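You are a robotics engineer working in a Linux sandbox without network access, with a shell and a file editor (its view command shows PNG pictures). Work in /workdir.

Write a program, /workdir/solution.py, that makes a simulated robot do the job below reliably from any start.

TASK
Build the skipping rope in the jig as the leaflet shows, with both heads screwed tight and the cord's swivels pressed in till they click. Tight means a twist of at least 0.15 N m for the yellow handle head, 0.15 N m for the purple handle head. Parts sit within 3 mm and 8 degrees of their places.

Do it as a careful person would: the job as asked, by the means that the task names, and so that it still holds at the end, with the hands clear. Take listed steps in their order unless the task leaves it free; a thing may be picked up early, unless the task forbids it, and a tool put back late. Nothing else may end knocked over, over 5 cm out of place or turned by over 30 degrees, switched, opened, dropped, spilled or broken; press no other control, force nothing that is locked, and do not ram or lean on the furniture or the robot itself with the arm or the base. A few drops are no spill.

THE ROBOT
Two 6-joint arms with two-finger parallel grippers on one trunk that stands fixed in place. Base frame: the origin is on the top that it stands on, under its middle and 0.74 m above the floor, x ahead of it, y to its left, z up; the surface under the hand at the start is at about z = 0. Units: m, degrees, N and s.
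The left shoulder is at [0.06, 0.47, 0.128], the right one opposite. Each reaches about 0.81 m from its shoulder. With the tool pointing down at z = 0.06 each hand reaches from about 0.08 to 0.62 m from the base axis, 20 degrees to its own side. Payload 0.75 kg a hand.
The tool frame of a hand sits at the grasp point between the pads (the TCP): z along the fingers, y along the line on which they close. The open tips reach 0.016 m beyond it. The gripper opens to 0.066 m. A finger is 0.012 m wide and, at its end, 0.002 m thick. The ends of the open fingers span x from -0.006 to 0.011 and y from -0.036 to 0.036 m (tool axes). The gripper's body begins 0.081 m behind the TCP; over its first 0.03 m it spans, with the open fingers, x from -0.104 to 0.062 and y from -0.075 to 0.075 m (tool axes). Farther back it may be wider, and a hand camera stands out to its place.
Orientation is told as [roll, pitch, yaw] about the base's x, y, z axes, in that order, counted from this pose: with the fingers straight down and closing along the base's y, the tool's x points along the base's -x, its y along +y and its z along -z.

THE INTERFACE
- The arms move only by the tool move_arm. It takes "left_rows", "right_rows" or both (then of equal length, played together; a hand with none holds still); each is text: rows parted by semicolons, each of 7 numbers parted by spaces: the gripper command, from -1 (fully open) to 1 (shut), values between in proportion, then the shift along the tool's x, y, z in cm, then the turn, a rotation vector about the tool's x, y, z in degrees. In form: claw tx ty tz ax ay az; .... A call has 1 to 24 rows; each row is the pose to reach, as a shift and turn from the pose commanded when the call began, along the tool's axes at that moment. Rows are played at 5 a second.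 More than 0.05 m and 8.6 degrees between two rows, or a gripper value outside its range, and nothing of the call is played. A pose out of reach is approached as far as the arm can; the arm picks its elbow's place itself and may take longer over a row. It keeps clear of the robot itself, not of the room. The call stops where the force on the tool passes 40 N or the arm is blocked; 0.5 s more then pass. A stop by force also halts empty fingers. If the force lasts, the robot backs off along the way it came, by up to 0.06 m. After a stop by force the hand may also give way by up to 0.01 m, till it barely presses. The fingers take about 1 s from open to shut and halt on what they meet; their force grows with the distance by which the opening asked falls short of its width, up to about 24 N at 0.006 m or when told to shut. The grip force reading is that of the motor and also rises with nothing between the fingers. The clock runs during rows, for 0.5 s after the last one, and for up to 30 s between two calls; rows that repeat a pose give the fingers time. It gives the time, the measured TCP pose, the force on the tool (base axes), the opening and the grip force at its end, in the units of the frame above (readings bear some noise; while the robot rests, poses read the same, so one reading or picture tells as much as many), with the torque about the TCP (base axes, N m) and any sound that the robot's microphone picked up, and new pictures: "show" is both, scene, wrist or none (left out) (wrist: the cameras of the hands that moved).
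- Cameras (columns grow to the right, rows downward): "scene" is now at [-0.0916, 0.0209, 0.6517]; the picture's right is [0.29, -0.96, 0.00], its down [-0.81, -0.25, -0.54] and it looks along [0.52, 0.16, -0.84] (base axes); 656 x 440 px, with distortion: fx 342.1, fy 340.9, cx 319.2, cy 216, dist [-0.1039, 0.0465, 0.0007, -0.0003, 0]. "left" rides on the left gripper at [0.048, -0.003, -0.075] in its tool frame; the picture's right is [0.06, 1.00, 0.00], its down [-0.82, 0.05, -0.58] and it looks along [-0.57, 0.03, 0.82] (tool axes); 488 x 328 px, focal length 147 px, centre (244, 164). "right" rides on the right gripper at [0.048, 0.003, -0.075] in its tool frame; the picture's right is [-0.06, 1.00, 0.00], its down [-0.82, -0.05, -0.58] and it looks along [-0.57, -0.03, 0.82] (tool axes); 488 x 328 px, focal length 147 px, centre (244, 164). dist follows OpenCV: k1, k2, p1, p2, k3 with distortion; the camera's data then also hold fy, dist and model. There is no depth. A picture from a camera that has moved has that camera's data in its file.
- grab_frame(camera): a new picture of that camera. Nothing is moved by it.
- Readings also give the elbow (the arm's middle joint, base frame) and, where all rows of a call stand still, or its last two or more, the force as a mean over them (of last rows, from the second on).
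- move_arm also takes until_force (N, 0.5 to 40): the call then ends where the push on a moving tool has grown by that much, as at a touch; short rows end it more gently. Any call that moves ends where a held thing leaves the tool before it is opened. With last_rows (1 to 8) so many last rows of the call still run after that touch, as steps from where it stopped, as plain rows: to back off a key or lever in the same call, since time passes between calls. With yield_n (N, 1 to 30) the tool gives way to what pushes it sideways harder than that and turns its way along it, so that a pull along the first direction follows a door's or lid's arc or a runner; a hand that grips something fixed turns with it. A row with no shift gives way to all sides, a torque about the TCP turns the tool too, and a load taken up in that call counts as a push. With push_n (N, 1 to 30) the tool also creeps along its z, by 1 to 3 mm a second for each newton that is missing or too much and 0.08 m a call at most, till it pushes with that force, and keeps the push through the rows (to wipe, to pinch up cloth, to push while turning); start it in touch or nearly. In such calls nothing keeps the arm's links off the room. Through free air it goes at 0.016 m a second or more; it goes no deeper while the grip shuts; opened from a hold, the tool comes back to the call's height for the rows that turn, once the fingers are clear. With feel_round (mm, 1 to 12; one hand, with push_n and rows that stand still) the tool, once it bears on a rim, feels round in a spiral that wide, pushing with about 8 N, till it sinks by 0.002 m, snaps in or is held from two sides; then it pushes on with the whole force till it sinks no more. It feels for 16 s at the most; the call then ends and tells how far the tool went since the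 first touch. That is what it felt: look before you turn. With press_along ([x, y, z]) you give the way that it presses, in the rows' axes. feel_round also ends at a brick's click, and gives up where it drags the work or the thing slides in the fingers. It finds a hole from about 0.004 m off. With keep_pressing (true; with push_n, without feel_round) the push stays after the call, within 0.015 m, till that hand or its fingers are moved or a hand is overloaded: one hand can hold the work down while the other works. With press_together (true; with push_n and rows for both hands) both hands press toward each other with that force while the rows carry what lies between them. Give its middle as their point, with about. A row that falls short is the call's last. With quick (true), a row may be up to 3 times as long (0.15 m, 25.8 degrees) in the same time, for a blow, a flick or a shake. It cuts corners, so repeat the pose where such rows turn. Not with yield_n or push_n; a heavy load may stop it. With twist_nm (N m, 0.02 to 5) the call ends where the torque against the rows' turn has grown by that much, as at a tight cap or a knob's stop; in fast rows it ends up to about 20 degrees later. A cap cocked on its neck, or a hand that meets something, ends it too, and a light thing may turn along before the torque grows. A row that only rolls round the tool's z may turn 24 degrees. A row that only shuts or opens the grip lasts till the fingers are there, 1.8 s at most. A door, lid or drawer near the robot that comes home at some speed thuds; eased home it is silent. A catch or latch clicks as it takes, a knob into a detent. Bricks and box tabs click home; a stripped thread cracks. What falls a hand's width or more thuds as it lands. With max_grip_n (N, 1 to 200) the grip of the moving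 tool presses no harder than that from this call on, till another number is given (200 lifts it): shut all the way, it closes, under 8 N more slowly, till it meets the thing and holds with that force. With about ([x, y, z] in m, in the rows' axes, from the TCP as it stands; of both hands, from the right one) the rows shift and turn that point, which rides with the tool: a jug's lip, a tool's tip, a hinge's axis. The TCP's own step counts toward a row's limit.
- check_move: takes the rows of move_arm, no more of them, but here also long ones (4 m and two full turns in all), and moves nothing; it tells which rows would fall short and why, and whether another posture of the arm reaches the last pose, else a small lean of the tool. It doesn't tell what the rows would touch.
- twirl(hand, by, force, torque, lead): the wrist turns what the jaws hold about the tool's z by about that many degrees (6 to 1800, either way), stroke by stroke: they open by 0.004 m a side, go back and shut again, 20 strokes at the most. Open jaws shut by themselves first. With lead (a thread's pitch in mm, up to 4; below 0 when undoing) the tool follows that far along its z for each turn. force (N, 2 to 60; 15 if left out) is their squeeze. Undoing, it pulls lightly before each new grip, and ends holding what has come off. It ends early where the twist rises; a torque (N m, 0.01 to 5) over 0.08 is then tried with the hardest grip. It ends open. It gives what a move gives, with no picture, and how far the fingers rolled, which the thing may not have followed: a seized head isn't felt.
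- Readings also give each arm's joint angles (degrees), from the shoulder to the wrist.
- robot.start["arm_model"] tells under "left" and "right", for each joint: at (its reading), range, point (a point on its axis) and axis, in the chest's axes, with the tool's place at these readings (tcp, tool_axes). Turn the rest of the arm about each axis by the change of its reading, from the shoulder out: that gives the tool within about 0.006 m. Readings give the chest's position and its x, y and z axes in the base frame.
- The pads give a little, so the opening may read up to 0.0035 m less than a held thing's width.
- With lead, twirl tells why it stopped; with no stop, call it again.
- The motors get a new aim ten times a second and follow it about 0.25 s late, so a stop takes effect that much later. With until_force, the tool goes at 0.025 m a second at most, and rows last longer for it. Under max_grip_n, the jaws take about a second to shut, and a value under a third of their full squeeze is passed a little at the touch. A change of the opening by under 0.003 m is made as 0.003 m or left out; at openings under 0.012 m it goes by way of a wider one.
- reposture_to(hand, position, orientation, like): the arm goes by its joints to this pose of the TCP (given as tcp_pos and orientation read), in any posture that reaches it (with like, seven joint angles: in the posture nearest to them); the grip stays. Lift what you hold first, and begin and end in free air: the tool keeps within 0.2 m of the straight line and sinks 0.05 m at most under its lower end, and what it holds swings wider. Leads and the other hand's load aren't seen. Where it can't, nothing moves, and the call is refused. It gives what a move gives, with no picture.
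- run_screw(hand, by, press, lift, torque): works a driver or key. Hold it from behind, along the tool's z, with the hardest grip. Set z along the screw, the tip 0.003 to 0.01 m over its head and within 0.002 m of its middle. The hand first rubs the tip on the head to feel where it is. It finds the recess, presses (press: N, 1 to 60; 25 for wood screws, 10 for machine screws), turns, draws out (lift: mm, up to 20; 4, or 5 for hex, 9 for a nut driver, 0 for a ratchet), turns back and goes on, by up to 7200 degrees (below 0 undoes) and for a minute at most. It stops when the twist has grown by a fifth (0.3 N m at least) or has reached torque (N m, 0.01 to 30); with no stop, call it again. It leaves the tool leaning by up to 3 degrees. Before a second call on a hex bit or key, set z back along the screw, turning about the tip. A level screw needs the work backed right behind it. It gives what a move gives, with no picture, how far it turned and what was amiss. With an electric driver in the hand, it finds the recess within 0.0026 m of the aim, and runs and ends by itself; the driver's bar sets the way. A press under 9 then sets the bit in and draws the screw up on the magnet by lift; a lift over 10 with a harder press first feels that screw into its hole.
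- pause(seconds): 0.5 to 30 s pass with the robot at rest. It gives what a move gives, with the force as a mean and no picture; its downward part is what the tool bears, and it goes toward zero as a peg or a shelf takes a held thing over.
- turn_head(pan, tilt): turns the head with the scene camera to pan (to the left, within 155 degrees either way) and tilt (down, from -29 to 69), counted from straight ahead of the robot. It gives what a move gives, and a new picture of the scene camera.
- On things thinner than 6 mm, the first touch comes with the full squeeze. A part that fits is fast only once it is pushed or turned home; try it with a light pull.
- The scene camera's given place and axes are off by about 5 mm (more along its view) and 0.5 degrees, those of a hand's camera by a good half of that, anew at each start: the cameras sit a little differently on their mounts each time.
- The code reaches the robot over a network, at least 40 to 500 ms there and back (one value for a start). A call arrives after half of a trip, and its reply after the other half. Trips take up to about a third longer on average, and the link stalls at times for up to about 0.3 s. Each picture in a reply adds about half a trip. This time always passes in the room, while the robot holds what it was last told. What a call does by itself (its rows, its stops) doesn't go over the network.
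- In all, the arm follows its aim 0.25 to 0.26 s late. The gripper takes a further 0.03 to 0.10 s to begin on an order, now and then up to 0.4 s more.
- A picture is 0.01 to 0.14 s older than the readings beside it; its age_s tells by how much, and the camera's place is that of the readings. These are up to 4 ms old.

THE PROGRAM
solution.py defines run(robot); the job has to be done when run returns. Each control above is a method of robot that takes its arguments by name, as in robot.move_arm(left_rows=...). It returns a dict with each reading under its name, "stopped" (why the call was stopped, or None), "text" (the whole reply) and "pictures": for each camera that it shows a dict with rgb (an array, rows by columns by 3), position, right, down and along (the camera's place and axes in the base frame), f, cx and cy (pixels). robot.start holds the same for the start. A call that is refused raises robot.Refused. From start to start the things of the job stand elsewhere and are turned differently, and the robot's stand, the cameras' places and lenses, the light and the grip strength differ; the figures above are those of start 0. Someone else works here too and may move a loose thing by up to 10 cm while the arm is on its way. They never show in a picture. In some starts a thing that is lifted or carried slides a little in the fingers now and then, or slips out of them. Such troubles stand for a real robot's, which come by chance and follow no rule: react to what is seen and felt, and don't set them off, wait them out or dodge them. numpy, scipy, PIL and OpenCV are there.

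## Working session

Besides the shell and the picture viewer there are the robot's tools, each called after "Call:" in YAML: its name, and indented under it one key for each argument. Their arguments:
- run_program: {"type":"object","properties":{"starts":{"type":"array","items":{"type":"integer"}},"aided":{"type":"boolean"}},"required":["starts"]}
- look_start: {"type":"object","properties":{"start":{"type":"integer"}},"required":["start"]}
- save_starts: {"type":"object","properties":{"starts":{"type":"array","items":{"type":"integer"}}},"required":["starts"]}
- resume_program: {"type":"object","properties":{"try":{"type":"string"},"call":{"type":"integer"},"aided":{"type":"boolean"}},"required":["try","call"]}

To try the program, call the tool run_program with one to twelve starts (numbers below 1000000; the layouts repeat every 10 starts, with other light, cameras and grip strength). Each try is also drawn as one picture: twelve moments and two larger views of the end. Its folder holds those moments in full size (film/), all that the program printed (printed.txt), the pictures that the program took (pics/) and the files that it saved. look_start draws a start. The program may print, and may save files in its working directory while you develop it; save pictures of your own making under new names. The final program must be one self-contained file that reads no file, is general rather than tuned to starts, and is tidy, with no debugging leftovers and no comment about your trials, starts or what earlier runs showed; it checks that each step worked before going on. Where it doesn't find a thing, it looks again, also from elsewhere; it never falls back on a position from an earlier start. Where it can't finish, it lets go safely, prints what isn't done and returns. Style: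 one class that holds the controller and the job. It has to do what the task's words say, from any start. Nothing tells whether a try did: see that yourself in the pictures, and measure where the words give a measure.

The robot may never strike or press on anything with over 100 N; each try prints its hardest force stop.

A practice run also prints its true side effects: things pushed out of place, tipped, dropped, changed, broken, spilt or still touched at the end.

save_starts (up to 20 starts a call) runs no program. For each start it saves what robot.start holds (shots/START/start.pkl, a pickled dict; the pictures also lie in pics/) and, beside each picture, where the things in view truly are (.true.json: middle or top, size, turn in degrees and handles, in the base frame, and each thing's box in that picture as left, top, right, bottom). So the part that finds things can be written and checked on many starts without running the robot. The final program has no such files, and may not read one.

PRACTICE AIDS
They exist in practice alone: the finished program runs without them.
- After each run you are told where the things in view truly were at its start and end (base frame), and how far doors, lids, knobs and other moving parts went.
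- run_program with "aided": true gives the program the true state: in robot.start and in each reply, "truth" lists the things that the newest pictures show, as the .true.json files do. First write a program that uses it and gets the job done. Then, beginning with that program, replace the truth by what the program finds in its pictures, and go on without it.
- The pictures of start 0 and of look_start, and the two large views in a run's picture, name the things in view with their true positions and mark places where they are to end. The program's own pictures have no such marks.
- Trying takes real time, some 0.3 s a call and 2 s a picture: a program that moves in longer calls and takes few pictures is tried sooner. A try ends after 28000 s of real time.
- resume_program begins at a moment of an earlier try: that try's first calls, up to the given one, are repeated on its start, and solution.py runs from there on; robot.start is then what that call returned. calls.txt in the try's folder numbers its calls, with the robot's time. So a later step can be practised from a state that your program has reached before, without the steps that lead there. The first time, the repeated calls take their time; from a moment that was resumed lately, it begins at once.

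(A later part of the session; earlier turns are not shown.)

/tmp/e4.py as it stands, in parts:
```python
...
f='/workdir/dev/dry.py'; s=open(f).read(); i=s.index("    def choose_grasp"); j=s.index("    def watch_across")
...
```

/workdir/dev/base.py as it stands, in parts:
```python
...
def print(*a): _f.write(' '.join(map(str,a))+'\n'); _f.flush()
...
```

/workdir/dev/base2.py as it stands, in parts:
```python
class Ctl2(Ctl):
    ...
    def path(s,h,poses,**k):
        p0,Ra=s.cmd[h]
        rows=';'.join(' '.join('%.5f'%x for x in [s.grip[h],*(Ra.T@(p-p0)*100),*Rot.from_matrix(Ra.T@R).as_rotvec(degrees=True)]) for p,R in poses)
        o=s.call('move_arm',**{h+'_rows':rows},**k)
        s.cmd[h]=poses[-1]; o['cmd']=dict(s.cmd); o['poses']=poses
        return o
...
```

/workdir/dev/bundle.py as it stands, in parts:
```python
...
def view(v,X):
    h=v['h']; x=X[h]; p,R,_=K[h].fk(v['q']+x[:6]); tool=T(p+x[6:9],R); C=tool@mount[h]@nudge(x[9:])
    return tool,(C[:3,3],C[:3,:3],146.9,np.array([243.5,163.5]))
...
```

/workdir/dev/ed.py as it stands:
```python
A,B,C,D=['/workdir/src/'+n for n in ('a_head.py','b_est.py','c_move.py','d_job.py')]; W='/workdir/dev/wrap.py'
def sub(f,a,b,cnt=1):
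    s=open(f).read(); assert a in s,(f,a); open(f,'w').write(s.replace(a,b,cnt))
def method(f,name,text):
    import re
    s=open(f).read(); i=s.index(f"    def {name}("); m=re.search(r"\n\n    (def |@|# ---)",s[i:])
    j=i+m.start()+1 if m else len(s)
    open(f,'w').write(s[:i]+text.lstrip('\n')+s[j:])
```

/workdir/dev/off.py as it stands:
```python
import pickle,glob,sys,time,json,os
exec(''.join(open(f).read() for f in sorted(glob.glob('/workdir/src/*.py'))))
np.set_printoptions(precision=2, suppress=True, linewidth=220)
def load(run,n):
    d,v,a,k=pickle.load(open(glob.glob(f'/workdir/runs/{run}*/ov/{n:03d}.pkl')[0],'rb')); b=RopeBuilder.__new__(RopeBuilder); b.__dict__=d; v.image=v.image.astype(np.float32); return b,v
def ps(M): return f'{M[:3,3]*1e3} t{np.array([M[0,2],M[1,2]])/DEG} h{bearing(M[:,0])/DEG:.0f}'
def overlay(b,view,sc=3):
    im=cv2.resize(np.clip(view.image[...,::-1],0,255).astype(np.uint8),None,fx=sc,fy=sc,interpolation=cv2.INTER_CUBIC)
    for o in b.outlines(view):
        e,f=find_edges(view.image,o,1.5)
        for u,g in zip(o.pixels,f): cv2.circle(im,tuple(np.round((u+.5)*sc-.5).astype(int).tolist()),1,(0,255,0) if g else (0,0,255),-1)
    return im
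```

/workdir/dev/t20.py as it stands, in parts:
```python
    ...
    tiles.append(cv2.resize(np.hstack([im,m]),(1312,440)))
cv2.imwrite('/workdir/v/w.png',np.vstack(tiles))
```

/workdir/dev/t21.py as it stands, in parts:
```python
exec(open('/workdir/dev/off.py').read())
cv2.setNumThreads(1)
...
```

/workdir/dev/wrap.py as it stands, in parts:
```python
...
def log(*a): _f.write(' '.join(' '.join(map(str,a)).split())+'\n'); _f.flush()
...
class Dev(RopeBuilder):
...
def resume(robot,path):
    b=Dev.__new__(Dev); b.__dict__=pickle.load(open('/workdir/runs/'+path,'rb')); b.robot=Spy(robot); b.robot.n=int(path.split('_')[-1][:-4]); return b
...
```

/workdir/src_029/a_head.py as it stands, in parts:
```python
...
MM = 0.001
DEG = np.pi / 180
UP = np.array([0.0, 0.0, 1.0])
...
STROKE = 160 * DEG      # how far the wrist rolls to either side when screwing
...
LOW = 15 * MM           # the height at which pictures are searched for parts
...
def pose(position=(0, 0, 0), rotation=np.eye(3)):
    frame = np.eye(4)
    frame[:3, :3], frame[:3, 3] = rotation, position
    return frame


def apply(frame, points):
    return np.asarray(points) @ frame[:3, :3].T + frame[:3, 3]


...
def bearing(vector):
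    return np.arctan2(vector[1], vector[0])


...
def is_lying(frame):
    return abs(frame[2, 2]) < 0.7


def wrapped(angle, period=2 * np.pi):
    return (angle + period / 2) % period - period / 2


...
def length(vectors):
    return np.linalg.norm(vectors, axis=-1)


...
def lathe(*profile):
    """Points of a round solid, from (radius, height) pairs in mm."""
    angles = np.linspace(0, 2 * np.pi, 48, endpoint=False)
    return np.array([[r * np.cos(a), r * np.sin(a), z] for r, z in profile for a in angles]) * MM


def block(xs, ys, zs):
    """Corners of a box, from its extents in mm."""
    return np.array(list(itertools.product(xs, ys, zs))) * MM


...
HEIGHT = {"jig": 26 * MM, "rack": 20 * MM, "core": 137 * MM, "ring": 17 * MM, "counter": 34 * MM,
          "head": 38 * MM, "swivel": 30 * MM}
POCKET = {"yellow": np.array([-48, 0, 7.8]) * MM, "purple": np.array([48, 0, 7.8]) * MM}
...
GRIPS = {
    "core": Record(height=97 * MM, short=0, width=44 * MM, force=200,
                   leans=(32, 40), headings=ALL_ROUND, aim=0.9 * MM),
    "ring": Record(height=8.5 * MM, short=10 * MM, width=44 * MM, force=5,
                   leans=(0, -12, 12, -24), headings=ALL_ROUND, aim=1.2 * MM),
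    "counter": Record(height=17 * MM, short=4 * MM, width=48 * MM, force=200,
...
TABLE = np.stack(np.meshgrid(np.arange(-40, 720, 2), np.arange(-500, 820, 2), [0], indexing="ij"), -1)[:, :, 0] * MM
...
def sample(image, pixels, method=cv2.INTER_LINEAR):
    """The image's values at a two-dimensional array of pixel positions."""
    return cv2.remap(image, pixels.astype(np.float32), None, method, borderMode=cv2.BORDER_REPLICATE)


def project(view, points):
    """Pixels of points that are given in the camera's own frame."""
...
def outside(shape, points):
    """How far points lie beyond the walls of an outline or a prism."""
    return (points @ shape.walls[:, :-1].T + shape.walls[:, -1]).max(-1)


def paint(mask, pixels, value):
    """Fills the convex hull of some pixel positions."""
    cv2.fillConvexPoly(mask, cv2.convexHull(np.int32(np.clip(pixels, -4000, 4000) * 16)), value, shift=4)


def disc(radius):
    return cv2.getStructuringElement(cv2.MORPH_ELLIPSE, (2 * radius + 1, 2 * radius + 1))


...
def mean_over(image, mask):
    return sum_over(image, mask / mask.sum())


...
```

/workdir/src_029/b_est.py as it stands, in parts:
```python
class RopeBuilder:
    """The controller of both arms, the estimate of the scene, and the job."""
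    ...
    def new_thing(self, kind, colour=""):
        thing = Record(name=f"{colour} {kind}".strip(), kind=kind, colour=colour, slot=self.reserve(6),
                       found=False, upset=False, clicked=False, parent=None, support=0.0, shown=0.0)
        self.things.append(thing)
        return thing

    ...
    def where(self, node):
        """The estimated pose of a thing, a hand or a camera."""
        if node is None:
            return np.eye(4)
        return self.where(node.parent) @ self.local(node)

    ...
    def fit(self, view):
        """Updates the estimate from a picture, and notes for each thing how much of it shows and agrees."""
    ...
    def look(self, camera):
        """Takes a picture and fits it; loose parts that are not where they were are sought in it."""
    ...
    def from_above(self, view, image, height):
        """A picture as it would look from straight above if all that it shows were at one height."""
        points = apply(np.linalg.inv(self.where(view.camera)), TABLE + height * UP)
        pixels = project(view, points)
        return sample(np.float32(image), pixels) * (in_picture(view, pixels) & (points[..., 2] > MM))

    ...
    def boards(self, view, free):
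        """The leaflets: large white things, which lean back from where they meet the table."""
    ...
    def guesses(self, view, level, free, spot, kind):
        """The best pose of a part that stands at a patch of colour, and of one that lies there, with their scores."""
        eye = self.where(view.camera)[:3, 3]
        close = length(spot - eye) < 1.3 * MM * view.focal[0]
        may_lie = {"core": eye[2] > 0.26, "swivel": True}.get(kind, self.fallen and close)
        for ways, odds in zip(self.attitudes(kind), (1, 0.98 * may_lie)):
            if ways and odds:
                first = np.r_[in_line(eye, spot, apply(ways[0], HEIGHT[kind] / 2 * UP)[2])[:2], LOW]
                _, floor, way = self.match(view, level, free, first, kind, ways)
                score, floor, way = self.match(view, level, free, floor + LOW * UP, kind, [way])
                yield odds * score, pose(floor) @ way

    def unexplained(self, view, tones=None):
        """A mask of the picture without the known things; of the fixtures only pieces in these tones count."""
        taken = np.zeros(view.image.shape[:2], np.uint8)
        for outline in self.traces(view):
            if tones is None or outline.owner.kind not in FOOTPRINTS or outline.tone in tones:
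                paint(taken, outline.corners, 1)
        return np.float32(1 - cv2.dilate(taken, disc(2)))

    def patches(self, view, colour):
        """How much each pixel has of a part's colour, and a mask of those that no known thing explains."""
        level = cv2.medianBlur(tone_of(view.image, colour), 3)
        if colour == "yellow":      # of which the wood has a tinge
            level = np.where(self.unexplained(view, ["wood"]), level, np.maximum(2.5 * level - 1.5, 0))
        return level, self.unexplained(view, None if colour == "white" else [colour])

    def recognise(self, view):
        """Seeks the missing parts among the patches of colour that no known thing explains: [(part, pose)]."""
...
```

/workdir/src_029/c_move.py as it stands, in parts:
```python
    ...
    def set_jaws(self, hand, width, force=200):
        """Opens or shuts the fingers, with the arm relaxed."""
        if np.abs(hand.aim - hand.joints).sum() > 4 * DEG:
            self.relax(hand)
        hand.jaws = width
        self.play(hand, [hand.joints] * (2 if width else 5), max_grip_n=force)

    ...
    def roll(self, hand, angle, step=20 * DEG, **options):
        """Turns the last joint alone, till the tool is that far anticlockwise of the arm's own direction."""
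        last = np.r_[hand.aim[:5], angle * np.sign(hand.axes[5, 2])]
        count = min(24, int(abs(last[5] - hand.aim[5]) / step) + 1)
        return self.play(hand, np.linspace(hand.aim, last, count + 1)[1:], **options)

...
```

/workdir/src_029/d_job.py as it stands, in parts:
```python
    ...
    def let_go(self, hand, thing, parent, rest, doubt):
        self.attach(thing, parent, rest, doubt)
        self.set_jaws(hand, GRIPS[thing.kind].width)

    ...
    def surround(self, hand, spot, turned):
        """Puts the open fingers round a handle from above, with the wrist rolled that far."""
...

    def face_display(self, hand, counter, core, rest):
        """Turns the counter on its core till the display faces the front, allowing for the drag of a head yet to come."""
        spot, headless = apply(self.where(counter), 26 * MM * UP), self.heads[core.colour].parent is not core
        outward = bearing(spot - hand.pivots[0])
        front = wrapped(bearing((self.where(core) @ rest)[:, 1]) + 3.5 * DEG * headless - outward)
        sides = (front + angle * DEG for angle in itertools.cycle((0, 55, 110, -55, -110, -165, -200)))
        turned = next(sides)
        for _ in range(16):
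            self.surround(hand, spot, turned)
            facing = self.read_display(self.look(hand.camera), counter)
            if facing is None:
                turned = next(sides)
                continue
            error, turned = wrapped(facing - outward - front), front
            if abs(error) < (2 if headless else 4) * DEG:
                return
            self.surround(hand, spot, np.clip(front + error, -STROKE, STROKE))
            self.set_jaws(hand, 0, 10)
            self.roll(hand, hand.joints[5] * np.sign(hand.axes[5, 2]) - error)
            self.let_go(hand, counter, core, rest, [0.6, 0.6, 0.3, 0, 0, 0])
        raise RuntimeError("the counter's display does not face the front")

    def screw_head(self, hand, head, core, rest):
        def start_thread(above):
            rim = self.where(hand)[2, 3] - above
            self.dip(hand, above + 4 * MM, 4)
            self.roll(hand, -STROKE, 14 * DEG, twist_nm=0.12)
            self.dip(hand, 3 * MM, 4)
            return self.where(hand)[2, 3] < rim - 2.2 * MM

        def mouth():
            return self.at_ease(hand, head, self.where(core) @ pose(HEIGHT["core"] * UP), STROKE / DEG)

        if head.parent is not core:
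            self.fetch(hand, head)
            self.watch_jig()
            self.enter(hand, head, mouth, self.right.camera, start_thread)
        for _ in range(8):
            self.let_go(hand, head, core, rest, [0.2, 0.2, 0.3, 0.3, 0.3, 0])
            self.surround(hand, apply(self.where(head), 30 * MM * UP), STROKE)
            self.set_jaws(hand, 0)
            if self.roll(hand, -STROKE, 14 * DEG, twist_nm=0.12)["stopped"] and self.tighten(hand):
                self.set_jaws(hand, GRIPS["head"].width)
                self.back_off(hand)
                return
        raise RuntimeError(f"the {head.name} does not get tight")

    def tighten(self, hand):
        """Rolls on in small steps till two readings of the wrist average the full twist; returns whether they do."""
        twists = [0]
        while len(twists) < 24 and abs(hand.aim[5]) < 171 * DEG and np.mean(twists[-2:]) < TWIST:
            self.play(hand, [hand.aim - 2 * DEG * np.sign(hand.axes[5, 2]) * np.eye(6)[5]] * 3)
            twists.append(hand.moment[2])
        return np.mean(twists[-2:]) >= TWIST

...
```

```bash
cd /workdir; cat > dev/t22.py <<'E'
exec(open('/workdir/dev/off.py').read())
cv2.setNumThreads(1)
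# collects (builder, view, true counter position) for pictures in which the counter stands loose
data=[]
for d in sorted(glob.glob(f'/workdir/runs/029*'))+sorted(glob.glob(f'/workdir/runs/02[4568]*')):
    ns=sorted(int(os.path.basename(f)[:-4]) for f in glob.glob(d+'/ov/*.pkl'))
    if not ns or ns[0]>20: continue
    t=open(d+'/out.txt').read()
    import re
    m=re.search(r'STEP (\d+) white counter',t)
    if not m: continue
    cks=sorted(int(f.split('_')[-1][:-4]) for f in glob.glob(d+'/ck_*.pkl'))
    P=[]
    for k in cks:
        if k>int(m[1]): break
        b=RopeBuilder.__new__(RopeBuilder); b.__dict__=pickle.load(open(f'{d}/ck_{k}.pkl','rb'))
        c=[t for t in b.things if t.kind=='counter'][0]
        if c.found: P.append(b.where(c)[:2,3])
    if not P: continue
    true=np.array([.454,.437]) if '109' in d else P[-1]
    print(d,true,np.ptp(P,axis=0)*1e3,len([n for n in ns if n<int(m[1])]))
    data.append((d,true,[n for n in ns if n<int(m[1])]))
pickle.dump(data,open('/tmp/cdata.pkl','wb'))
E
OMP_NUM_THREADS=1 python3 dev/t22.py; cat > dev/t23.py <<'E'
exec(open('/workdir/dev/off.py').read())
for d,true,ns in pickle.load(open('/tmp/cdata.pkl','rb')):
    b,v=load(os.path.basename(d),ns[0]); b.fit(v)
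    level,free=b.patches(v,'white'); eye=b.where(v.camera)
    for board in b.boards(v,b.unexplained(v)): paint(free, project(v, apply(np.linalg.inv(eye), board.corners)), 0)
    density = mean_over(mean_over(b.from_above(v, level * free, LOW), disc(7)), disc(2))
    m=length(TABLE[...,:2]-true)<.03
    print(d[-8:],density[m].max(),[round(outside(f,np.r_[true,LOW])*1e3) for f in b.furniture])
E
OMP_NUM_THREADS=1 python3 dev/t23.py
```

```text
/workdir/runs/029_start100 [0.46 0.34] [0.35 0.42] 71
/workdir/runs/029_start101 [0.45 0.31] [0.13 0.27] 97
/workdir/runs/029_start102 [0.43 0.37] [0.58 0.54] 99
/workdir/runs/029_start103 [0.44 0.39] [0.85 0.56] 93
/workdir/runs/029_start104 [0.47 0.44] [0.48 0.77] 79
/workdir/runs/029_start105 [0.45 0.4 ] [0.53 0.51] 91
/workdir/runs/029_start106 [0.45 0.31] [0.68 0.36] 107
/workdir/runs/029_start107 [0.43 0.37] [0.35 0.44] 88
/workdir/runs/029_start108 [0.43 0.35] [1.02 0.27] 97
/workdir/runs/029_start109 [0.45 0.44] [1.71 1.21] 90
/workdir/runs/029_start114 [0.47 0.44] [0.85 0.39] 80
/workdir/runs/029_start115 [0.45 0.39] [0.51 0.29] 94
/workdir/runs/024_start60 [0.46 0.36] [0.52 0.96] 77
/workdir/runs/024_start61 [0.45 0.31] [0.18 0.62] 88
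/workdir/runs/024_start62 [0.43 0.36] [0.19 0.15] 88
/workdir/runs/024_start63 [0.44 0.4 ] [0.28 0.26] 101
/workdir/runs/024_start64 [0.47 0.45] [0.47 0.62] 89
/workdir/runs/024_start65 [0.46 0.39] [0.7 0.5] 84
/workdir/runs/024_start66 [0.44 0.31] [0.23 0.27] 84
/workdir/runs/024_start67 [0.43 0.37] [0.47 0.2 ] 84
/workdir/runs/024_start68 [0.43 0.36] [0.4  0.26] 101
/workdir/runs/024_start69 [0.45 0.44] [0.15 0.41] 85
/workdir/runs/026_start72 [0.42 0.36] [0.23 0.1 ] 35
start100 0.99213845 [542, 53, 744]
start101 0.13640146 [513, 43, 702]
start102 0.0027558142 [531, 78, 758, 758]
start103 0.0014276506 [559, 63, 799]
start104 0.007562408 [604, 56, 839]
start105 0.9836743 [565, 61, 789]
start106 0.100381635 [512, 59, 731]
start107 4.9946853e-17 [530, 76, 762, 764]
start108 0.9722628 [523, 39, 759]
start109 0.94116926 [595, 56, 839, 839]
start114 0.09365017 [612, 55, 831, 831]
start115 0.00043015974 [560, 67, 796, 796]
_start60 0.0026043802 [551, 58, 741]
_start61 0.12587996 [512, 44, 703, 703]
_start62 3.8930207e-17 [529, 68, 765, 767]
_start63 2.4579422e-05 [560, 61, 794, 794]
_start64 0.0031035442 [612, 56, 828, 828]
_start65 0.93528324 [566, 48, 774]
_start66 0.10252082 [502, 49, 699]
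_start67 4.7271972e-17 [530, 82, 768]
_start68 0.025792232 [526, 42, 763]
_start69 0.08482431 [596, 53, 831]
_start72 0.0025828693 [523, 79, 762]
```

```bash
cd /workdir; cat > dev/t23.py <<'E'
exec(open('/workdir/dev/off.py').read())
tiles=[]
for d,true,ns in pickle.load(open('/tmp/cdata.pkl','rb'))[:12]:
    b,v=load(os.path.basename(d),ns[0]); b.fit(v)
    c=[t for t in b.things if t.kind=='counter'][0]; print(d[-8:],c.found,c.found and ps(b.where(c)),end=' '); c.found=False
    level,free=b.patches(v,'white'); eye=b.where(v.camera)
    for board in b.boards(v,b.unexplained(v)): paint(free, project(v, apply(np.linalg.inv(eye), board.corners)), 0)
    top=b.from_above(v, level * free, LOW)
    density = mean_over(mean_over(top, disc(7)), disc(2))
    m=length(TABLE[...,:2]-true)<.03
    peaks = (density > 0.35) & (density == cv2.dilate(density, disc(12)))
    print(density[m].max(),TABLE[peaks&m][:,:2]*1e3)
    i,j=int((true[0]+.04)/.002),int((true[1]+.5)/.002); s=np.s_[i-35:i+35,j-35:j+35]
    rgb=np.dstack([b.from_above(v,v.image[...,k],.034) for k in (2,1,0)])
    tiles.append(cv2.resize(np.hstack([rgb[s],np.dstack([top[s]*255]*3)]).clip(0,255).astype(np.uint8),None,fx=3,fy=3))
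cv2.imwrite('/workdir/v/w.png',np.vstack([np.hstack(tiles[i:i+3]) for i in range(0,12,3)]))
E
OMP_NUM_THREADS=1 python3 dev/t23.py
```

```text
start100 False False 0.99213845 [[478. 350.]]
start101 True [449.35 312.34   0.  ] t[0. 0.] h0 0.98104405 [[462. 318.]]
start102 True [432.43 369.44   0.  ] t[0. 0.] h0 0.9471105 [[442. 376.]]
start103 True [444.19 394.26   0.  ] t[0. 0.] h0 0.9597796 [[456. 402.]]
start104 True [469.61 440.87   0.  ] t[0. 0.] h0 0.97394055 [[470. 440.]]
start105 False False 0.9836743 [[464. 406.]]
start106 True [453.11 309.7    0.  ] t[0. 0.] h0 0.94035906 [[456. 310.]]
start107 True [430.88 365.98   0.  ] t[0. 0.] h0 0.95136905 [[444. 374.]]
start108 False False 0.9722628 [[440. 358.]]
start109 True [ 128.97 -428.32    0.  ] t[0. 0.] h0 0.94116926 [[460. 442.]]
start114 True [475.55 446.91   0.  ] t[0. 0.] h0 0.9804392 [[482. 452.]]
start115 True [449.87 389.97   0.  ] t[0. 0.] h0 0.9804337 [[462. 398.]]
```

View /workdir/v/w.png

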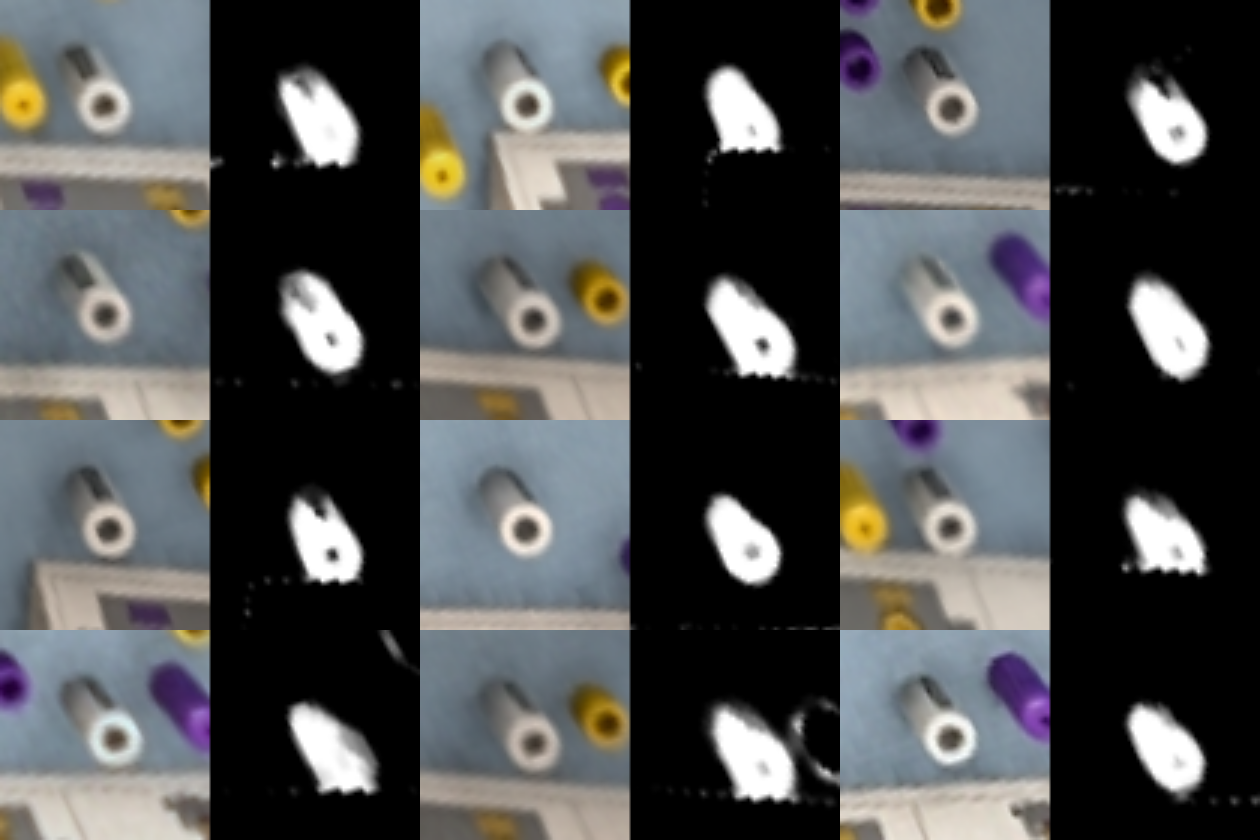

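```bash
cd /workdir; cat > dev/t24.py <<'E'
exec(open('/workdir/dev/off.py').read())
cv2.setNumThreads(1)
def bore(b,view,place):
    middles = block(range(-12, 13, 2), range(-12,13,2), (0,))
    eye = np.linalg.inv(b.where(view.camera)) @ place
    end = 34*(np.linalg.inv(eye)[2,3]>.017)
    rim, hole = (sample(view.image, project(view, apply(eye, middles[:,None] + lathe((r, end))))).min(-1) for r in (13, 3))
    return (np.percentile(rim, 15, axis=1) / (hole.mean(1)+5)).max()
part=int(sys.argv[1]); out=[]
for d,true,ns in pickle.load(open('/tmp/cdata.pkl','rb'))[part::2]:
    for n in ns[:10]+ns[10::4]:
        b,v=load(os.path.basename(d),n); b.fallen=True; b.fit(v)
        c=[t for t in b.things if t.kind=='counter'][0]; c.found=False; c.parent=None
        b.things=[t for t in b.things if t.found or t is c]
        g=b.guesses
        def gg(*a):
            for s,p in g(*a):
                if s>.75:
                    mid=apply(p,.017*UP)
                    out.append((os.path.basename(d),n,v.camera.name,s,is_lying(p),length(mid[:2]-true)<.022,bore(b,v,p),mid,length(mid-b.where(v.camera)[:3,3])/v.focal[0]*1e3))
                yield s,p
        b.guesses=gg; b.recognise(v)
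    pickle.dump(out,open(f'/tmp/cstat{part}.pkl','wb'))
E
export OMP_NUM_THREADS=1; time (timeout 560 python3 dev/t24.py 0 & timeout 560 python3 dev/t24.py 1; wait)
python3 - <<'E'
import pickle,numpy as np
o=pickle.load(open('/tmp/cstat0.pkl','rb'))+pickle.load(open('/tmp/cstat1.pkl','rb'))
print(len({x[0] for x in o}))
np.set_printoptions(precision=2,suppress=True)
for ly in (0,1):
  for tr in (1,0):
    a=np.array([(x[3],x[6]) for x in o if x[4]==ly and x[5]==tr and x[3]>.82])
    if len(a): print('lying',ly,'true',tr,len(a),'score',np.percentile(a[:,0],[0,5,25,50,75,95,100]),'bore',np.percentile(a[:,1],[0,2,5,10,25,50,75,95,99,100]))
print([(x[0][-3:],x[1],round(x[3],2),round(float(x[6]),2),(x[7][:2]*1e3).round().tolist()) for x in o if not x[5] and x[3]>.82 and (x[6]>1.25 or x[3]>.9)][:40])
E
```

```text
23
lying 0 true 1 216 score [0.82 0.84 0.9  0.94 0.96 0.98 0.99] bore [0.67 1.04 1.93 2.72 3.   3.38 3.54 3.94 4.23 4.35]
lying 0 true 0 110 score [0.82 0.82 0.83 0.85 0.86 0.9  0.92] bore [0.84 0.87 0.88 0.9  0.94 0.96 1.   1.33 1.4  1.53]
lying 1 true 1 4 score [0.83 0.83 0.84 0.84 0.85 0.86 0.86] bore [0.98 0.98 0.99 1.   1.02 1.1  1.17 1.19 1.19 1.19]
lying 1 true 0 3 score [0.82 0.82 0.83 0.84 0.85 0.85 0.85] bore [0.91 0.91 0.91 0.92 0.92 0.93 0.97 1.   1.   1.  ]
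[('102', 123, np.float32(0.86), 1.35, [520.0, 586.0]), ('102', 154, np.float32(0.85), 1.34, [521.0, 585.0]), ('102', 162, np.float32(0.86), 1.32, [521.0, 586.0]), ('102', 223, np.float32(0.82), 1.53, [511.0, 293.0]), ('101', 8, np.float32(0.9), 1.35, [508.0, 630.0]), ('103', 112, np.float32(0.92), 0.84, [515.0, 396.0]), ('105', 500, np.float32(0.9), 0.97, [534.0, 192.0]), ('109', 8, np.float32(0.9), 0.96, [514.0, 465.0]), ('109', 14, np.float32(0.91), 0.96, [519.0, 330.0]), ('109', 361, np.float32(0.91), 1.01, [518.0, 244.0]), ('109', 466, np.float32(0.83), 1.41, [513.0, 298.0]), ('t69', 12, np.float32(0.84), 1.33, [515.0, 375.0]), ('t69', 185, np.float32(0.9), 0.91, [519.0, 235.0]), ('t69', 470, np.float32(0.92), 0.98, [518.0, 240.0])]
real	2m7.399s
user	3m48.602s
sys	0m18.357s
```

```bash
cd /workdir; cat > /tmp/e1.py <<'E'
exec(open('/workdir/dev/ed.py').read())
sub(B,'''                yield odds * score, pose(floor) @ way
''','''                if kind != "counter" or is_lying(way) or self.shows_bore(view, floor):
                    yield odds * score, pose(floor) @ way

    def shows_bore(self, view, floor):
        """Whether a counter's top, a bright rim all round a dark hole, is seen roughly over a point."""
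        middles, back = floor + block(*[range(-12, 13, 2)] * 2, (0,)), np.linalg.inv(self.where(view.camera))
        rim, hole = (sample(view.image, project(view, apply(back, middles[:, None] + lathe((radius, 34))))).min(-1)
                     for radius in (13, 3))
        return np.any(np.percentile(rim, 15, axis=1) > 1.8 * (hole.mean(1) + 5))
''')
E
python3 /tmp/e1.py; cat > dev/t25.py <<'E'
exec(open('/workdir/dev/off.py').read())
cv2.setNumThreads(1)
# phantom parts: every find is a false one
part=int(sys.argv[1]); out=[]
for d in sorted(glob.glob('/workdir/runs/029*'))[part::2]:
    ns=sorted(int(os.path.basename(f)[:-4]) for f in glob.glob(d+'/ov/*.pkl'))
    for n in ns[8::6]:
        b,v=load(os.path.basename(d),n); b.fallen=True; b.fit(v)
        real=[t.name for t in b.things if not t.found]
        b.things=[t for t in b.things if t.found]
        for kind in ('core','ring','head','swivel'):
            for col in POCKET: b.new_thing(kind,col)
        b.new_thing('counter','white')
        g=b.guesses
        def gg(*a):
            for s,p in g(*a):
                if s>.8: out.append((os.path.basename(d)[-3:],n,v.camera.name,round(float(s),2),a[-1],'lying' if is_lying(p) else 'up',(apply(p,HEIGHT[a[-1]]/2*UP)*1e3).round().astype(int).tolist(),round(length(p[:3,3]-b.where(v.camera)[:3,3])/v.focal[0]*1e3,1).item(),real))
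                yield s,p
        b.guesses=gg; b.recognise(v); out.append(None)
    pickle.dump(out,open(f'/tmp/pstat{part}.pkl','wb'))
E
export OMP_NUM_THREADS=1; time (timeout 560 python3 dev/t25.py 0 & timeout 560 python3 dev/t25.py 1; wait)
python3 - <<'E'
import pickle,numpy as np
o=pickle.load(open('/tmp/pstat0.pkl','rb'))+pickle.load(open('/tmp/pstat1.pkl','rb'))
print(o.count(None),'pictures')
o=[x for x in o if x and x[3]>=.82]; print(len(o))
for x in o[:70]: print(*x)
E
```

```text
349 pictures
47
100 118 left 0.85 swivel lying [512, -77, 8] 2.9 []
100 181 left 0.84 swivel lying [515, -87, 8] 2.9 []
100 256 left 0.83 swivel lying [514, -83, 8] 2.9 []
100 290 left 0.82 swivel lying [460, -163, 8] 2.7 []
100 331 left 0.86 swivel lying [511, -72, 8] 2.8 []
100 363 left 0.82 swivel lying [458, -165, 8] 2.8 []
102 437 left 0.89 ring up [305, 591, 9] 0.9 []
102 437 left 0.87 ring lying [298, 582, 15] 0.8 []
102 437 left 0.89 swivel lying [311, 589, 8] 1.0 []
102 660 left 0.84 head up [284, 216, 19] 0.9 []
104 165 left 0.86 ring up [314, 145, 34] 1.3 []
104 165 left 0.9 swivel lying [316, 144, 34] 1.3 []
106 267 scene 0.96 ring up [406, 322, 9] 2.8 []
106 267 scene 0.89 swivel lying [404, 326, 8] 2.7 []
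106 282 scene 0.97 ring up [406, 322, 9] 2.8 []
106 282 scene 0.89 swivel lying [404, 326, 8] 2.7 []
108 190 left 0.93 swivel lying [277, 65, 34] 1.2 ['purple ring']
108 263 left 0.83 head up [374, -62, 19] 2.7 []
108 263 left 0.83 ring up [374, -54, 8] 2.7 []
108 263 left 0.84 ring up [424, -161, 8] 3.5 []
108 263 left 0.84 swivel lying [420, -160, 8] 3.4 []
108 677 left 0.82 counter lying [145, 503, 17] 0.5 []
114 381 left 0.98 head up [461, 256, 19] 1.8 []
114 381 left 0.85 ring up [480, 275, 9] 1.9 []
114 416 left 0.88 head up [459, 257, 19] 1.6 []
114 416 left 0.84 ring up [459, 257, 9] 1.6 []
114 455 left 0.98 head up [460, 256, 19] 1.8 []
114 455 left 0.85 ring up [482, 273, 8] 2.0 []
103 266 left 0.85 ring up [487, -184, 9] 3.2 []
103 266 left 0.83 swivel lying [488, -187, 8] 3.2 []
103 435 left 0.89 ring up [487, -186, 9] 3.3 []
105 286 left 0.83 swivel lying [403, -25, 8] 2.7 []
105 346 left 0.82 ring up [489, -150, 9] 3.1 []
105 346 left 0.82 swivel lying [491, -149, 8] 3.1 []
105 471 left 0.84 counter lying [106, 402, 17] 1.1 []
107 228 left 0.85 swivel lying [304, -10, 8] 2.3 []
109 202 left 0.9 counter up [455, 438, 17] 2.5 []
109 267 left 0.89 counter up [454, 437, 17] 2.5 []
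109 331 left 0.98 ring up [228, 427, 9] 0.8 []
109 331 left 0.91 ring lying [223, 423, 15] 0.6 []
109 466 left 0.88 swivel lying [698, 99, 8] 2.9 []
109 466 left 0.85 counter lying [513, 300, 17] 1.3 []
109 675 left 0.88 counter up [460, 433, 17] 2.9 []
115 281 left 0.86 head up [649, 167, 19] 2.7 []
115 281 left 0.82 ring up [740, 109, 8] 3.4 []
115 413 left 0.83 ring up [489, -151, 9] 3.0 []
115 413 left 0.84 swivel lying [485, -155, 8] 3.1 []
real	3m55.597s
user	7m17.241s
sys	0m13.768s
```

```bash
cd /workdir; for d in runs/029_* runs/024_*; do echo -n "$(basename $d) "; grep -A1 '^display' $d/out.txt | grep -v '^--' | awk '{ if ($1=="display") printf " %s:%s",$2,$3; else if ($1=="TRUE") printf "/%s",$8 }'; echo; done; tail -25 runs/029_start109/printed.txt | cut -c1-200; ls runs/029_start109/film
```

```text
029_start100  417:None/129.0 420:None/129.0 424:None/129.0 427:None/129.0 430:None/129.0 435:-229.7/129.0 444:-88.8/-89.0 452:-86.7/-87.0 681:-92.1/-92.0
029_start101  585:None/-152.0 588:None/-152.0 591:None/-152.0 593:-150.8/-152.0 599:-86.6/-87.0 761:-93.7/-94.0 770:-90.0/-90.0
029_start102  555:-74.6/-75.0 568:-86.7/-87.0 733:-91.4/-90.0
029_start103  513:-53.3/-56.0 521:-88.2/-89.0 723:-90.1/-90.0
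029_start104  484:None/64.0 487:None/64.0 492:None/64.0 495:None/64.0 498:None/64.0 502:None/64.0 506:63.3/64.0 515:-84.5/-85.0 701:-91.4/-89.0
029_start105  558:-85.5/-86.0 739:-94.3/-95.0 745:-90.5/-91.0
029_start106  584:-92.4/-93.0 591:-87.7/-87.0 828:-93.3/-94.0
029_start107  532:-99.2/-99.0 539:-87.7/-87.0 724:-86.2/-89.0
029_start108  574:None/85.0 577:None/85.0 582:None/85.0 586:None/85.0 589:None/85.0 592:81.9/85.0 600:-85.1/-84.0 848:-86.1/-86.0 856:-89.4/-88.0
029_start109  755:None/-10.0 758:-10.3/-10.0 766:-86.3/-86.0 941:-100.2/-100.0 950:-96.4/-95.0 958:-94.2/-94.0
029_start114  496:None/65.0 499:None/65.0 501:None/65.0 504:None/65.0 507:None/65.0 511:None/65.0 514:66.0/65.0 522:-86.2/-87.0 682:-96.6/-95.0 690:-89.8/-90.0
029_start115  622:-86.9/-87.0 817:-89.5/-90.0
024_start60  447:-59.6/-61.0 456:-86.4/-87.0 677:-91.7/-92.0
024_start61  535:None/-137.0 538:None/-137.0 542:None/-137.0 545:-137.1/-137.0 554:-85.7/-86.0 728:-91.5/-91.0
024_start62  503:None/-45.0 507:-45.5/-45.0 515:-87.0/-86.0 674:-89.1/-88.0
024_start63  586:-56.1/-56.0 596:-85.4/-86.0 770:-89.3/-90.0
024_start64  547:None/66.0 549:None/66.0 551:62.1/66.0 560:-81.7/-82.0 567:-87.1/-87.0 759:-96.9/-98.0 766:-93.3/-93.0
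024_start65  508:None/-8.0 510:-7.8/-8.0 517:-86.5/-87.0 683:-94.2/-95.0 689:-91.1/-91.0
024_start66  515:-93.1/-93.0 523:-86.7/-87.0 730:-97.6/-96.0 738:-90.8/-91.0
024_start67  487:-112.1/-112.0 493:-87.0/-87.0 677:-90.4/-91.0
024_start68  576:None/94.0 579:None/94.0 582:None/94.0 586:None/94.0 589:None/94.0 593:-267.1/94.0 602:-84.9/-84.0 875:-85.4/-87.0 883:-87.8/-88.0
024_start69  561:None/-20.0 564:-20.4/-20.0 572:-85.5/-86.0 726:-89.1/-89.0
The skipping rope is built.
00_0s.png
01_80s.png
02_182s.png
03_300s.png
04_518s.png
05_689s.png
06_743s.png
07_924s.png
08_1080s.png
09_1262s.png
10_1556s.png
11_1576s.png
```

```bash
cd /workdir; for d in runs/029_*; do echo -n "$(basename $d) "; grep -E '^TRUE yellow handle (head|core).*yaw' $d/out.txt | tail -n +2| awk '{printf " %s:%s", $4, $9}'; echo; done
```

```text
029_start100  core:0.0 head:152.0 head:152.0 head:153.0 head:153.0
029_start101  core:-1.0 head:108.0 head:111.0 head:109.0 head:109.0
029_start102  core:180.0 head:-45.0 head:-45.0 head:-44.0 head:-44.0
029_start103  core:-179.0 head:2.0 head:2.0 head:3.0 head:3.0
029_start104  core:0.0 head:74.0 head:74.0 head:76.0 head:76.0
029_start105  core:180.0 head:42.0 head:46.0 head:44.0 head:44.0
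029_start106  core:-90.0 head:4.0 head:4.0 head:3.0 head:3.0
029_start107  core:-180.0 head:14.0 head:14.0 head:16.0 head:16.0
029_start108  core:-90.0 head:-133.0 head:-136.0 head:-134.0 head:-134.0
029_start109  core:-89.0 head:27.0 head:33.0 head:31.0 head:31.0
029_start114  core:-1.0 head:72.0 head:77.0 head:76.0 head:76.0
029_start115  core:-180.0 head:41.0 head:41.0 head:41.0 head:41.0
```

```bash
cd /workdir; for d in runs/029_*; do echo -n "$(basename $d) "; grep -E '^TRUE yellow handle (head|core)' $d/out.txt | grep -v yaw | awk '{printf " %s:%s", $4, $8}' | rev | cut -c1-90 | rev; echo; done; grep -E '^(93[0-9]|94[0-9]|95[0-9]) ' runs/029_start109/rc.txt | cut -c1-170; ls runs/029_start109/pics | grep -E '^9[3-9][0-9]'
```

```text
029_start100 
029_start101 
029_start102 
029_start103 
029_start104 
029_start105 
029_start106 
029_start107 
029_start108 
029_start109 
029_start114 
029_start115 
930 1088.7 move_arm left {} [0.339, 0.1886, 0.1645] F[0.5, -0.7, -0.2] M[-0.05, 0.03, 0.16] w0.0299 g27.7 
931 1089.8 move_arm left {} [0.3391, 0.1886, 0.1645] F[-0.5, -0.1, 0.3] M[0.03, 0.01, 0.18] w0.0299 g27.9 
932 1091.0 move_arm left {} [0.3391, 0.1886, 0.1645] F[0.4, -1.8, -0.4] M[-0.02, 0.02, 0.25] w0.0299 g27.9 
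933 1092.2 move_arm left {} [0.3391, 0.1886, 0.1645] F[0.3, -0.2, 0.0] M[0.02, 0.04, 0.25] w0.0299 g27.8 
934 1093.3 move_arm left {} [0.3392, 0.1886, 0.1645] F[-1.1, -1.0, -1.1] M[0.0, 0.05, 0.3] w0.0299 g27.9 
935 1094.5 move_arm left {} [0.3392, 0.1886, 0.1645] F[0.1, 0.4, 0.0] M[0.02, 0.01, 0.32] w0.0299 g28.2 
936 1095.5 move_arm left {'max_grip_n': 200} [0.3392, 0.1886, 0.1645] F[-1.0, 0.0, -0.5] M[-0.05, 0.01, 0.03] w0.0458 g0.0 
937 1096.9 move_arm left {} [0.3394, 0.189, 0.2162] F[1.3, 0.5, -1.1] M[-0.06, 0.01, 0.01] w0.0458 g0.0 
939 1100.1 move_arm left {} [0.3372, 0.1872, 0.2064] F[-2.1, 2.2, -1.2] M[-0.07, -0.03, 0.01] w0.0458 g0.0 
940 1101.9 move_arm left {} [0.3377, 0.1881, 0.1271] F[0.0, -0.3, 0.9] M[0.04, 0.0, 0.02] w0.0458 g0.0 
942 1103.0 move_arm left {} [0.3378, 0.1878, 0.1262] F[0.0, -0.3, 1.0] M[0.03, -0.03, -0.02] w0.0458 g0.1 
943 1104.2 move_arm left {} [0.3387, 0.1885, 0.1261] F[0.3, 0.1, -0.5] M[-0.04, -0.04, 0.02] w0.0458 g0.0 
944 1105.5 move_arm left {} [0.3379, 0.1887, 0.126] F[-0.6, -0.2, 1.2] M[-0.05, -0.05, 0.01] w0.0458 g0.0 
945 1107.0 move_arm left {'max_grip_n': 10} [0.3374, 0.1885, 0.126] F[-0.2, 0.8, 0.6] M[-0.01, -0.02, -0.01] w0.0331 g8.5 
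946 1107.8 move_arm left {} [0.3369, 0.1884, 0.126] F[-0.8, 0.5, -0.1] M[-0.07, -0.03, -0.09] w0.0329 g7.5 
947 1108.8 move_arm left {'max_grip_n': 200} [0.3369, 0.1883, 0.126] F[0.0, 0.0, 0.0] M[-0.03, -0.02, 0.03] w0.0476 g0.1 
948 1109.5 move_arm left {} [0.3369, 0.1882, 0.1261] F[-1.3, 0.5, -0.8] M[-0.01, -0.01, 0.02] w0.0476 g0.1 
949 1110.7 move_arm left {} [0.337, 0.1882, 0.1261] F[-1.1, 0.6, -0.3] M[0.01, 0.04, 0.0] w0.0476 g0.0 
951 1111.8 move_arm left {} [0.337, 0.1881, 0.1262] F[-0.6, 0.3, -0.2] M[-0.01, 0.02, 0.04] w0.0476 g0.1 
952 1113.0 move_arm left {} [0.3385, 0.1885, 0.1263] F[-0.5, 0.3, -0.4] M[0.03, 0.05, -0.01] w0.0476 g0.1 
953 1114.5 move_arm left {'max_grip_n': 10} [0.338, 0.1881, 0.1262] F[0.3, -0.4, 0.0] M[-0.05, 0.0, 0.06] w0.0331 g8.0 
954 1115.3 move_arm left {} [0.338, 0.1881, 0.1262] F[0.3, 0.7, 0.4] M[0.02, -0.01, -0.16] w0.0331 g8.4 
955 1116.3 move_arm left {'max_grip_n': 200} [0.338, 0.1881, 0.1262] F[0.4, -0.3, -0.6] M[-0.02, 0.01, 0.05] w0.0481 g0.0 
956 1117.0 move_arm left {} [0.3376, 0.1876, 0.1262] F[0.2, 0.3, -0.4] M[0.05, 0.04, 0.01] w0.0481 g0.2 
957 1118.2 move_arm left {} [0.3374, 0.1887, 0.126] F[-0.7, 1.5, -0.6] M[-0.09, -0.03, 0.03] w0.0481 g0.1 
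932_left.json
932_left.png
933_right.json
933_right.png
935_left.json
935_left.png
936_right.json
936_right.png
985_left.json
985_left.png
988_left.json
988_left.png
997_left.json
997_left.pngbash: rev: command not found
bash: rev: command not found
bash: rev: command not found
bash: rev: command not found
bash: rev: command not found
bash: rev: command not found
bash: rev: command not found
bash: rev: command not found
bash: rev: command not found
bash: rev: command not found
bash: rev: command not found
bash: rev: command not found
bash: rev: command not found
bash: rev: command not found
bash: rev: command not found
bash: rev: command not found
bash: rev: command not found
bash: rev: command not found
bash: rev: command not found
bash: rev: command not found
bash: rev: command not found
bash: rev: command not found
bash: rev: command not found
bash: rev: command not found
```

```bash
cd /workdir; for d in runs/029_* runs/024_*; do echo -n "$(basename $d) "; grep -E '^TRUE yellow handle (head|core)' $d/out.txt | grep -v yaw | tail -4 | awk '{printf " %s:%s", $4, $8}'; echo; done; python3 - <<'E'
import json,glob
f=sorted(glob.glob('/workdir/runs/029_start109/pics/*true*'))
print(len(f))
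E
```

```text
029_start100  core:-1.0 head:152.0 core:-1.0 head:152.0
029_start101  core:2.0 head:122.0 core:2.0 head:111.0
029_start102  core:179.0 head:-30.0 core:179.0 head:-45.0
029_start103  core:179.0 head:2.0 core:179.0 head:3.0
029_start104  core:-1.0 head:88.0 core:-2.0 head:74.0
029_start105  core:180.0 head:57.0 core:-178.0 head:46.0
029_start106  core:-88.0 head:24.0 core:-90.0 head:4.0
029_start107  core:180.0 head:32.0 core:179.0 head:14.0
029_start108  core:-91.0 head:-119.0 core:-92.0 head:-136.0
029_start109  core:-91.0 head:43.0 core:-88.0 head:33.0
029_start114  core:-1.0 head:88.0 core:2.0 head:77.0
029_start115  core:180.0 head:55.0 core:-180.0 head:41.0
024_start60  core:-2.0 head:163.0 core:-2.0 head:146.0
024_start61  core:2.0 head:121.0 core:0.0 head:105.0
024_start62  core:179.0 head:-31.0 core:178.0 head:-47.0
024_start63  core:-2.0 head:19.0 core:-2.0 head:4.0
024_start64  core:178.0 head:90.0 core:-178.0 head:82.0
024_start65  core:180.0 head:56.0 core:-178.0 head:43.0
024_start66  core:-90.0 head:82.0 core:-88.0 head:71.0
024_start67  core:-179.0 head:32.0 core:179.0 head:14.0
024_start68  core:-91.0 head:177.0 core:-92.0 head:161.0
024_start69  core:-91.0 head:59.0 core:-91.0 head:43.0
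0
```

```bash
cd /workdir; cat > /tmp/e2.py <<'E'
exec(open('/workdir/dev/ed.py').read())
method(D,'face_display','''    def face_display(self, hand, counter, core, rest):
        """Turns the counter till its display faces the front; a head drags it along a little and then clamps it."""
        spot, head = apply(self.where(counter), 26 * MM * UP), self.heads[core.colour]
        outward, headless = bearing(spot - hand.pivots[0]), head.parent is not core
        front = wrapped(bearing((self.where(core) @ rest)[:, 1]) + 3.5 * DEG * headless - outward)
        sides = (front + angle * DEG for angle in itertools.cycle((0, 55, 110, -55, -110, -165, -200)))
        turned = next(sides)
        for _ in range(16):
            if not (headless or head.tight):
                self.screw_head(hand, head, core, head.rest)
            self.surround(hand, spot, turned)
            facing = self.read_display(self.look(hand.camera), counter)
            if facing is None:
                turned = next(sides)
                continue
            error, turned = wrapped(facing - outward - front), front
            if abs(error) < (2 if headless else 4.5) * DEG:
                return
            if not headless:
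                self.slacken(hand, head)
            self.surround(hand, spot, np.clip(front + error, -STROKE, STROKE))
            self.set_jaws(hand, 0, 10)
            self.roll(hand, hand.joints[5] * np.sign(hand.axes[5, 2]) - error)
            self.let_go(hand, counter, core, rest, [0.6, 0.6, 0.3, 0, 0, 0])
        raise RuntimeError("the counter's display does not face the front")

    def grip_head(self, hand, head, turned):
        self.surround(hand, apply(self.where(head), 30 * MM * UP), turned)
        self.set_jaws(hand, 0)

    def slacken(self, hand, head):
        head.tight = False
        self.grip_head(hand, head, 0)
        self.roll(hand, 90 * DEG, 10 * DEG)
        self.set_jaws(hand, GRIPS["head"].width)
''')
sub(D,'''            self.surround(hand, apply(self.where(head), 30 * MM * UP), STROKE)
            self.set_jaws(hand, 0)
            if self.roll(hand, -STROKE, 14 * DEG, twist_nm=0.12)["stopped"] and self.tighten(hand):
''','''            self.grip_head(hand, head, STROKE)
            if self.roll(hand, -STROKE, 14 * DEG, twist_nm=0.12)["stopped"] and self.tighten(hand):
                head.tight = True
''')
sub(B,'found=False, upset=False, clicked=False, parent=None','found=False, upset=False, clicked=False, tight=False, parent=None')
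E
python3 /tmp/e2.py; grep -n "def face_display" -A62 src/d_job.py | tail -42; grep -nE ' 109[5-9]\.| 110[01]\.' runs/029_start109/calls.txt | cut -c1-120; head -3 runs/029_start109/calls.txt | cut -c1-200
cat > dev/x9.py <<'E'
def run(robot):
    b=resume(robot,'029_start109/ck_938.pkl')
    for t in b.things: t.tight=False
    head,core=b.heads['yellow'],b.cores['yellow']; head.tight=True
    c=[t for t in b.things if t.kind=='counter'][0]
    def rd(view,counter):
        r=Dev.read_display(b,view,counter); tr(b,'yellow handle'); return r and r+bias*DEG
    Dev.rd=staticmethod(rd)
    class D2(Dev):
        def read_display(self,view,counter): return rd(view,counter)
    globals()['D2']=D2; D2.__qualname__='D2'; b.__class__=D2
    for bias in (0,7,0,-8,-1,5,-2,-9,0):
        log('BIAS',bias); b.face_display(b.left,c,core,c.rest)
E
sh dev/mk.sh x9
```

```text
405-            self.set_jaws(hand, 0, 10)
406-            self.roll(hand, hand.joints[5] * np.sign(hand.axes[5, 2]) - error)
407-            self.let_go(hand, counter, core, rest, [0.6, 0.6, 0.3, 0, 0, 0])
408-        raise RuntimeError("the counter's display does not face the front")
409-
410-    def grip_head(self, hand, head, turned):
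411-        self.surround(hand, apply(self.where(head), 30 * MM * UP), turned)
412-        self.set_jaws(hand, 0)
413-
414-    def slacken(self, hand, head):
415-        head.tight = False
416-        self.grip_head(hand, head, 0)
417-        self.roll(hand, 90 * DEG, 10 * DEG)
418-        self.set_jaws(hand, GRIPS["head"].width)
419-
420-    def screw_head(self, hand, head, core, rest):
421-        def start_thread(above):
422-            rim = self.where(hand)[2, 3] - above
423-            self.dip(hand, above + 4 * MM, 4)
424-            self.roll(hand, -STROKE, 14 * DEG, twist_nm=0.12)
425-            self.dip(hand, 3 * MM, 4)
426-            return self.where(hand)[2, 3] < rim - 2.2 * MM
427-
428-        def mouth():
429-            return self.at_ease(hand, head, self.where(core) @ pose(HEIGHT["core"] * UP), STROKE / DEG)
430-
431-        if head.parent is not core:
432-            self.fetch(hand, head)
433-            self.watch_jig()
434-            self.enter(hand, head, mouth, self.right.camera, start_thread)
435-        for _ in range(8):
436-            self.let_go(hand, head, core, rest, [0.2, 0.2, 0.3, 0.3, 0.3, 0])
437-            self.grip_head(hand, head, STROKE)
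438-            if self.roll(hand, -STROKE, 14 * DEG, twist_nm=0.12)["stopped"] and self.tighten(hand):
439-                head.tight = True
440-                self.set_jaws(hand, GRIPS["head"].width)
441-                self.back_off(hand)
442-                return
443-        raise RuntimeError(f"the {head.name} does not get tight")
444-
445-    def tighten(self, hand):
446-        """Rolls on in small steps till two readings of the wrist average the full twist; returns whether they do."""
936:936 1095.5 s move_arm
937:937 1096.9 s move_arm
938:938 1096.9 s grab_frame
939:939 1100.1 s move_arm
940:940 1101.9 s move_arm
1 1.2 s move_arm
2 4.8 s move_arm
3 6.2 s move_arm
```

Call:
resume_program:
  try: "029_start109"
  call: 938
  aided: true

```text
start 109: the program ran to its end; ended at 1612 s after 330 calls; force stops 0; side effects: none; picture: runs/030_start109/film.png
truly, at the start (base frame, m): yellow handle core middle [0.184, -0.09, 0.072], turned -114.0 degrees; purple handle core middle [0.208, -0.035, 0.072], turned -114.0 degrees; purple foam ring middle [0.436, 0.377, 0.009], turned -127.0 degrees; yellow foam ring middle [0.26, 0.478, 0.009], turned -100.0 degrees; purple foam ring middle [0.449, 0.213, 0.009], turned -88.0 degrees; yellow foam ring middle [0.257, 0.286, 0.009], turned -96.0 degrees; yellow foam ring middle [0.305, 0.305, 0.009], turned -90.0 degrees; purple foam ring middle [0.225, 0.364, 0.009], turned -85.0 degrees; yellow foam ring middle [0.382, 0.577, 0.009], turned -64.0 degrees; purple foam ring middle [0.379, 0.341, 0.009], turned -101.0 degrees; yellow foam ring middle [0.389, 0.502, 0.009], turned -85.0 degrees; purple foam ring middle [0.337, 0.438, 0.009], turned -113.0 degrees; skip counter middle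 [0.454, 0.437, 0.017], turned -95.0 degrees; yellow handle head middle [0.437, 0.287, 0.019], turned -105.0 degrees; yellow swivel middle [0.16, -0.145, 0.026], turned -114.0 degrees; purple handle head middle [0.445, 0.497, 0.019], turned -104.0 degrees
truly, at the end (base frame, m): yellow handle core middle [0.338, 0.188, 0.076], turned -91.0 degrees; purple handle core middle [0.338, 0.092, 0.076], turned -90.0 degrees; purple foam ring middle [0.338, 0.092, 0.091], turned -123.0 degrees; yellow foam ring middle [0.338, 0.092, 0.074], turned -161.0 degrees; purple foam ring middle [0.338, 0.188, 0.04], turned -120.0 degrees; yellow foam ring middle [0.338, 0.091, 0.04], turned -134.0 degrees; yellow foam ring middle [0.338, 0.188, 0.057], turned -117.0 degrees; purple foam ring middle [0.338, 0.188, 0.074], turned -133.0 degrees; yellow foam ring middle [0.338, 0.092, 0.108], turned -126.0 degrees; purple foam ring middle [0.338, 0.092, 0.057], turned -126.0 degrees; yellow foam ring middle [0.338, 0.188, 0.091], turned -170.0 degrees; purple foam ring middle [0.338, 0.091, 0.125], turned -164.0 degrees; skip counter middle [0.338, 0.187, 0.117], turned -92.0 degrees; yellow handle head middle [0.338, 0.188, 0.153], turned 24.0 degrees; yellow swivel middle [0.159, -0.145, 0.026], turned -114.0 degrees; purple handle head middle [0.445, 0.497, 0.019], turned -104.0 degrees
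```

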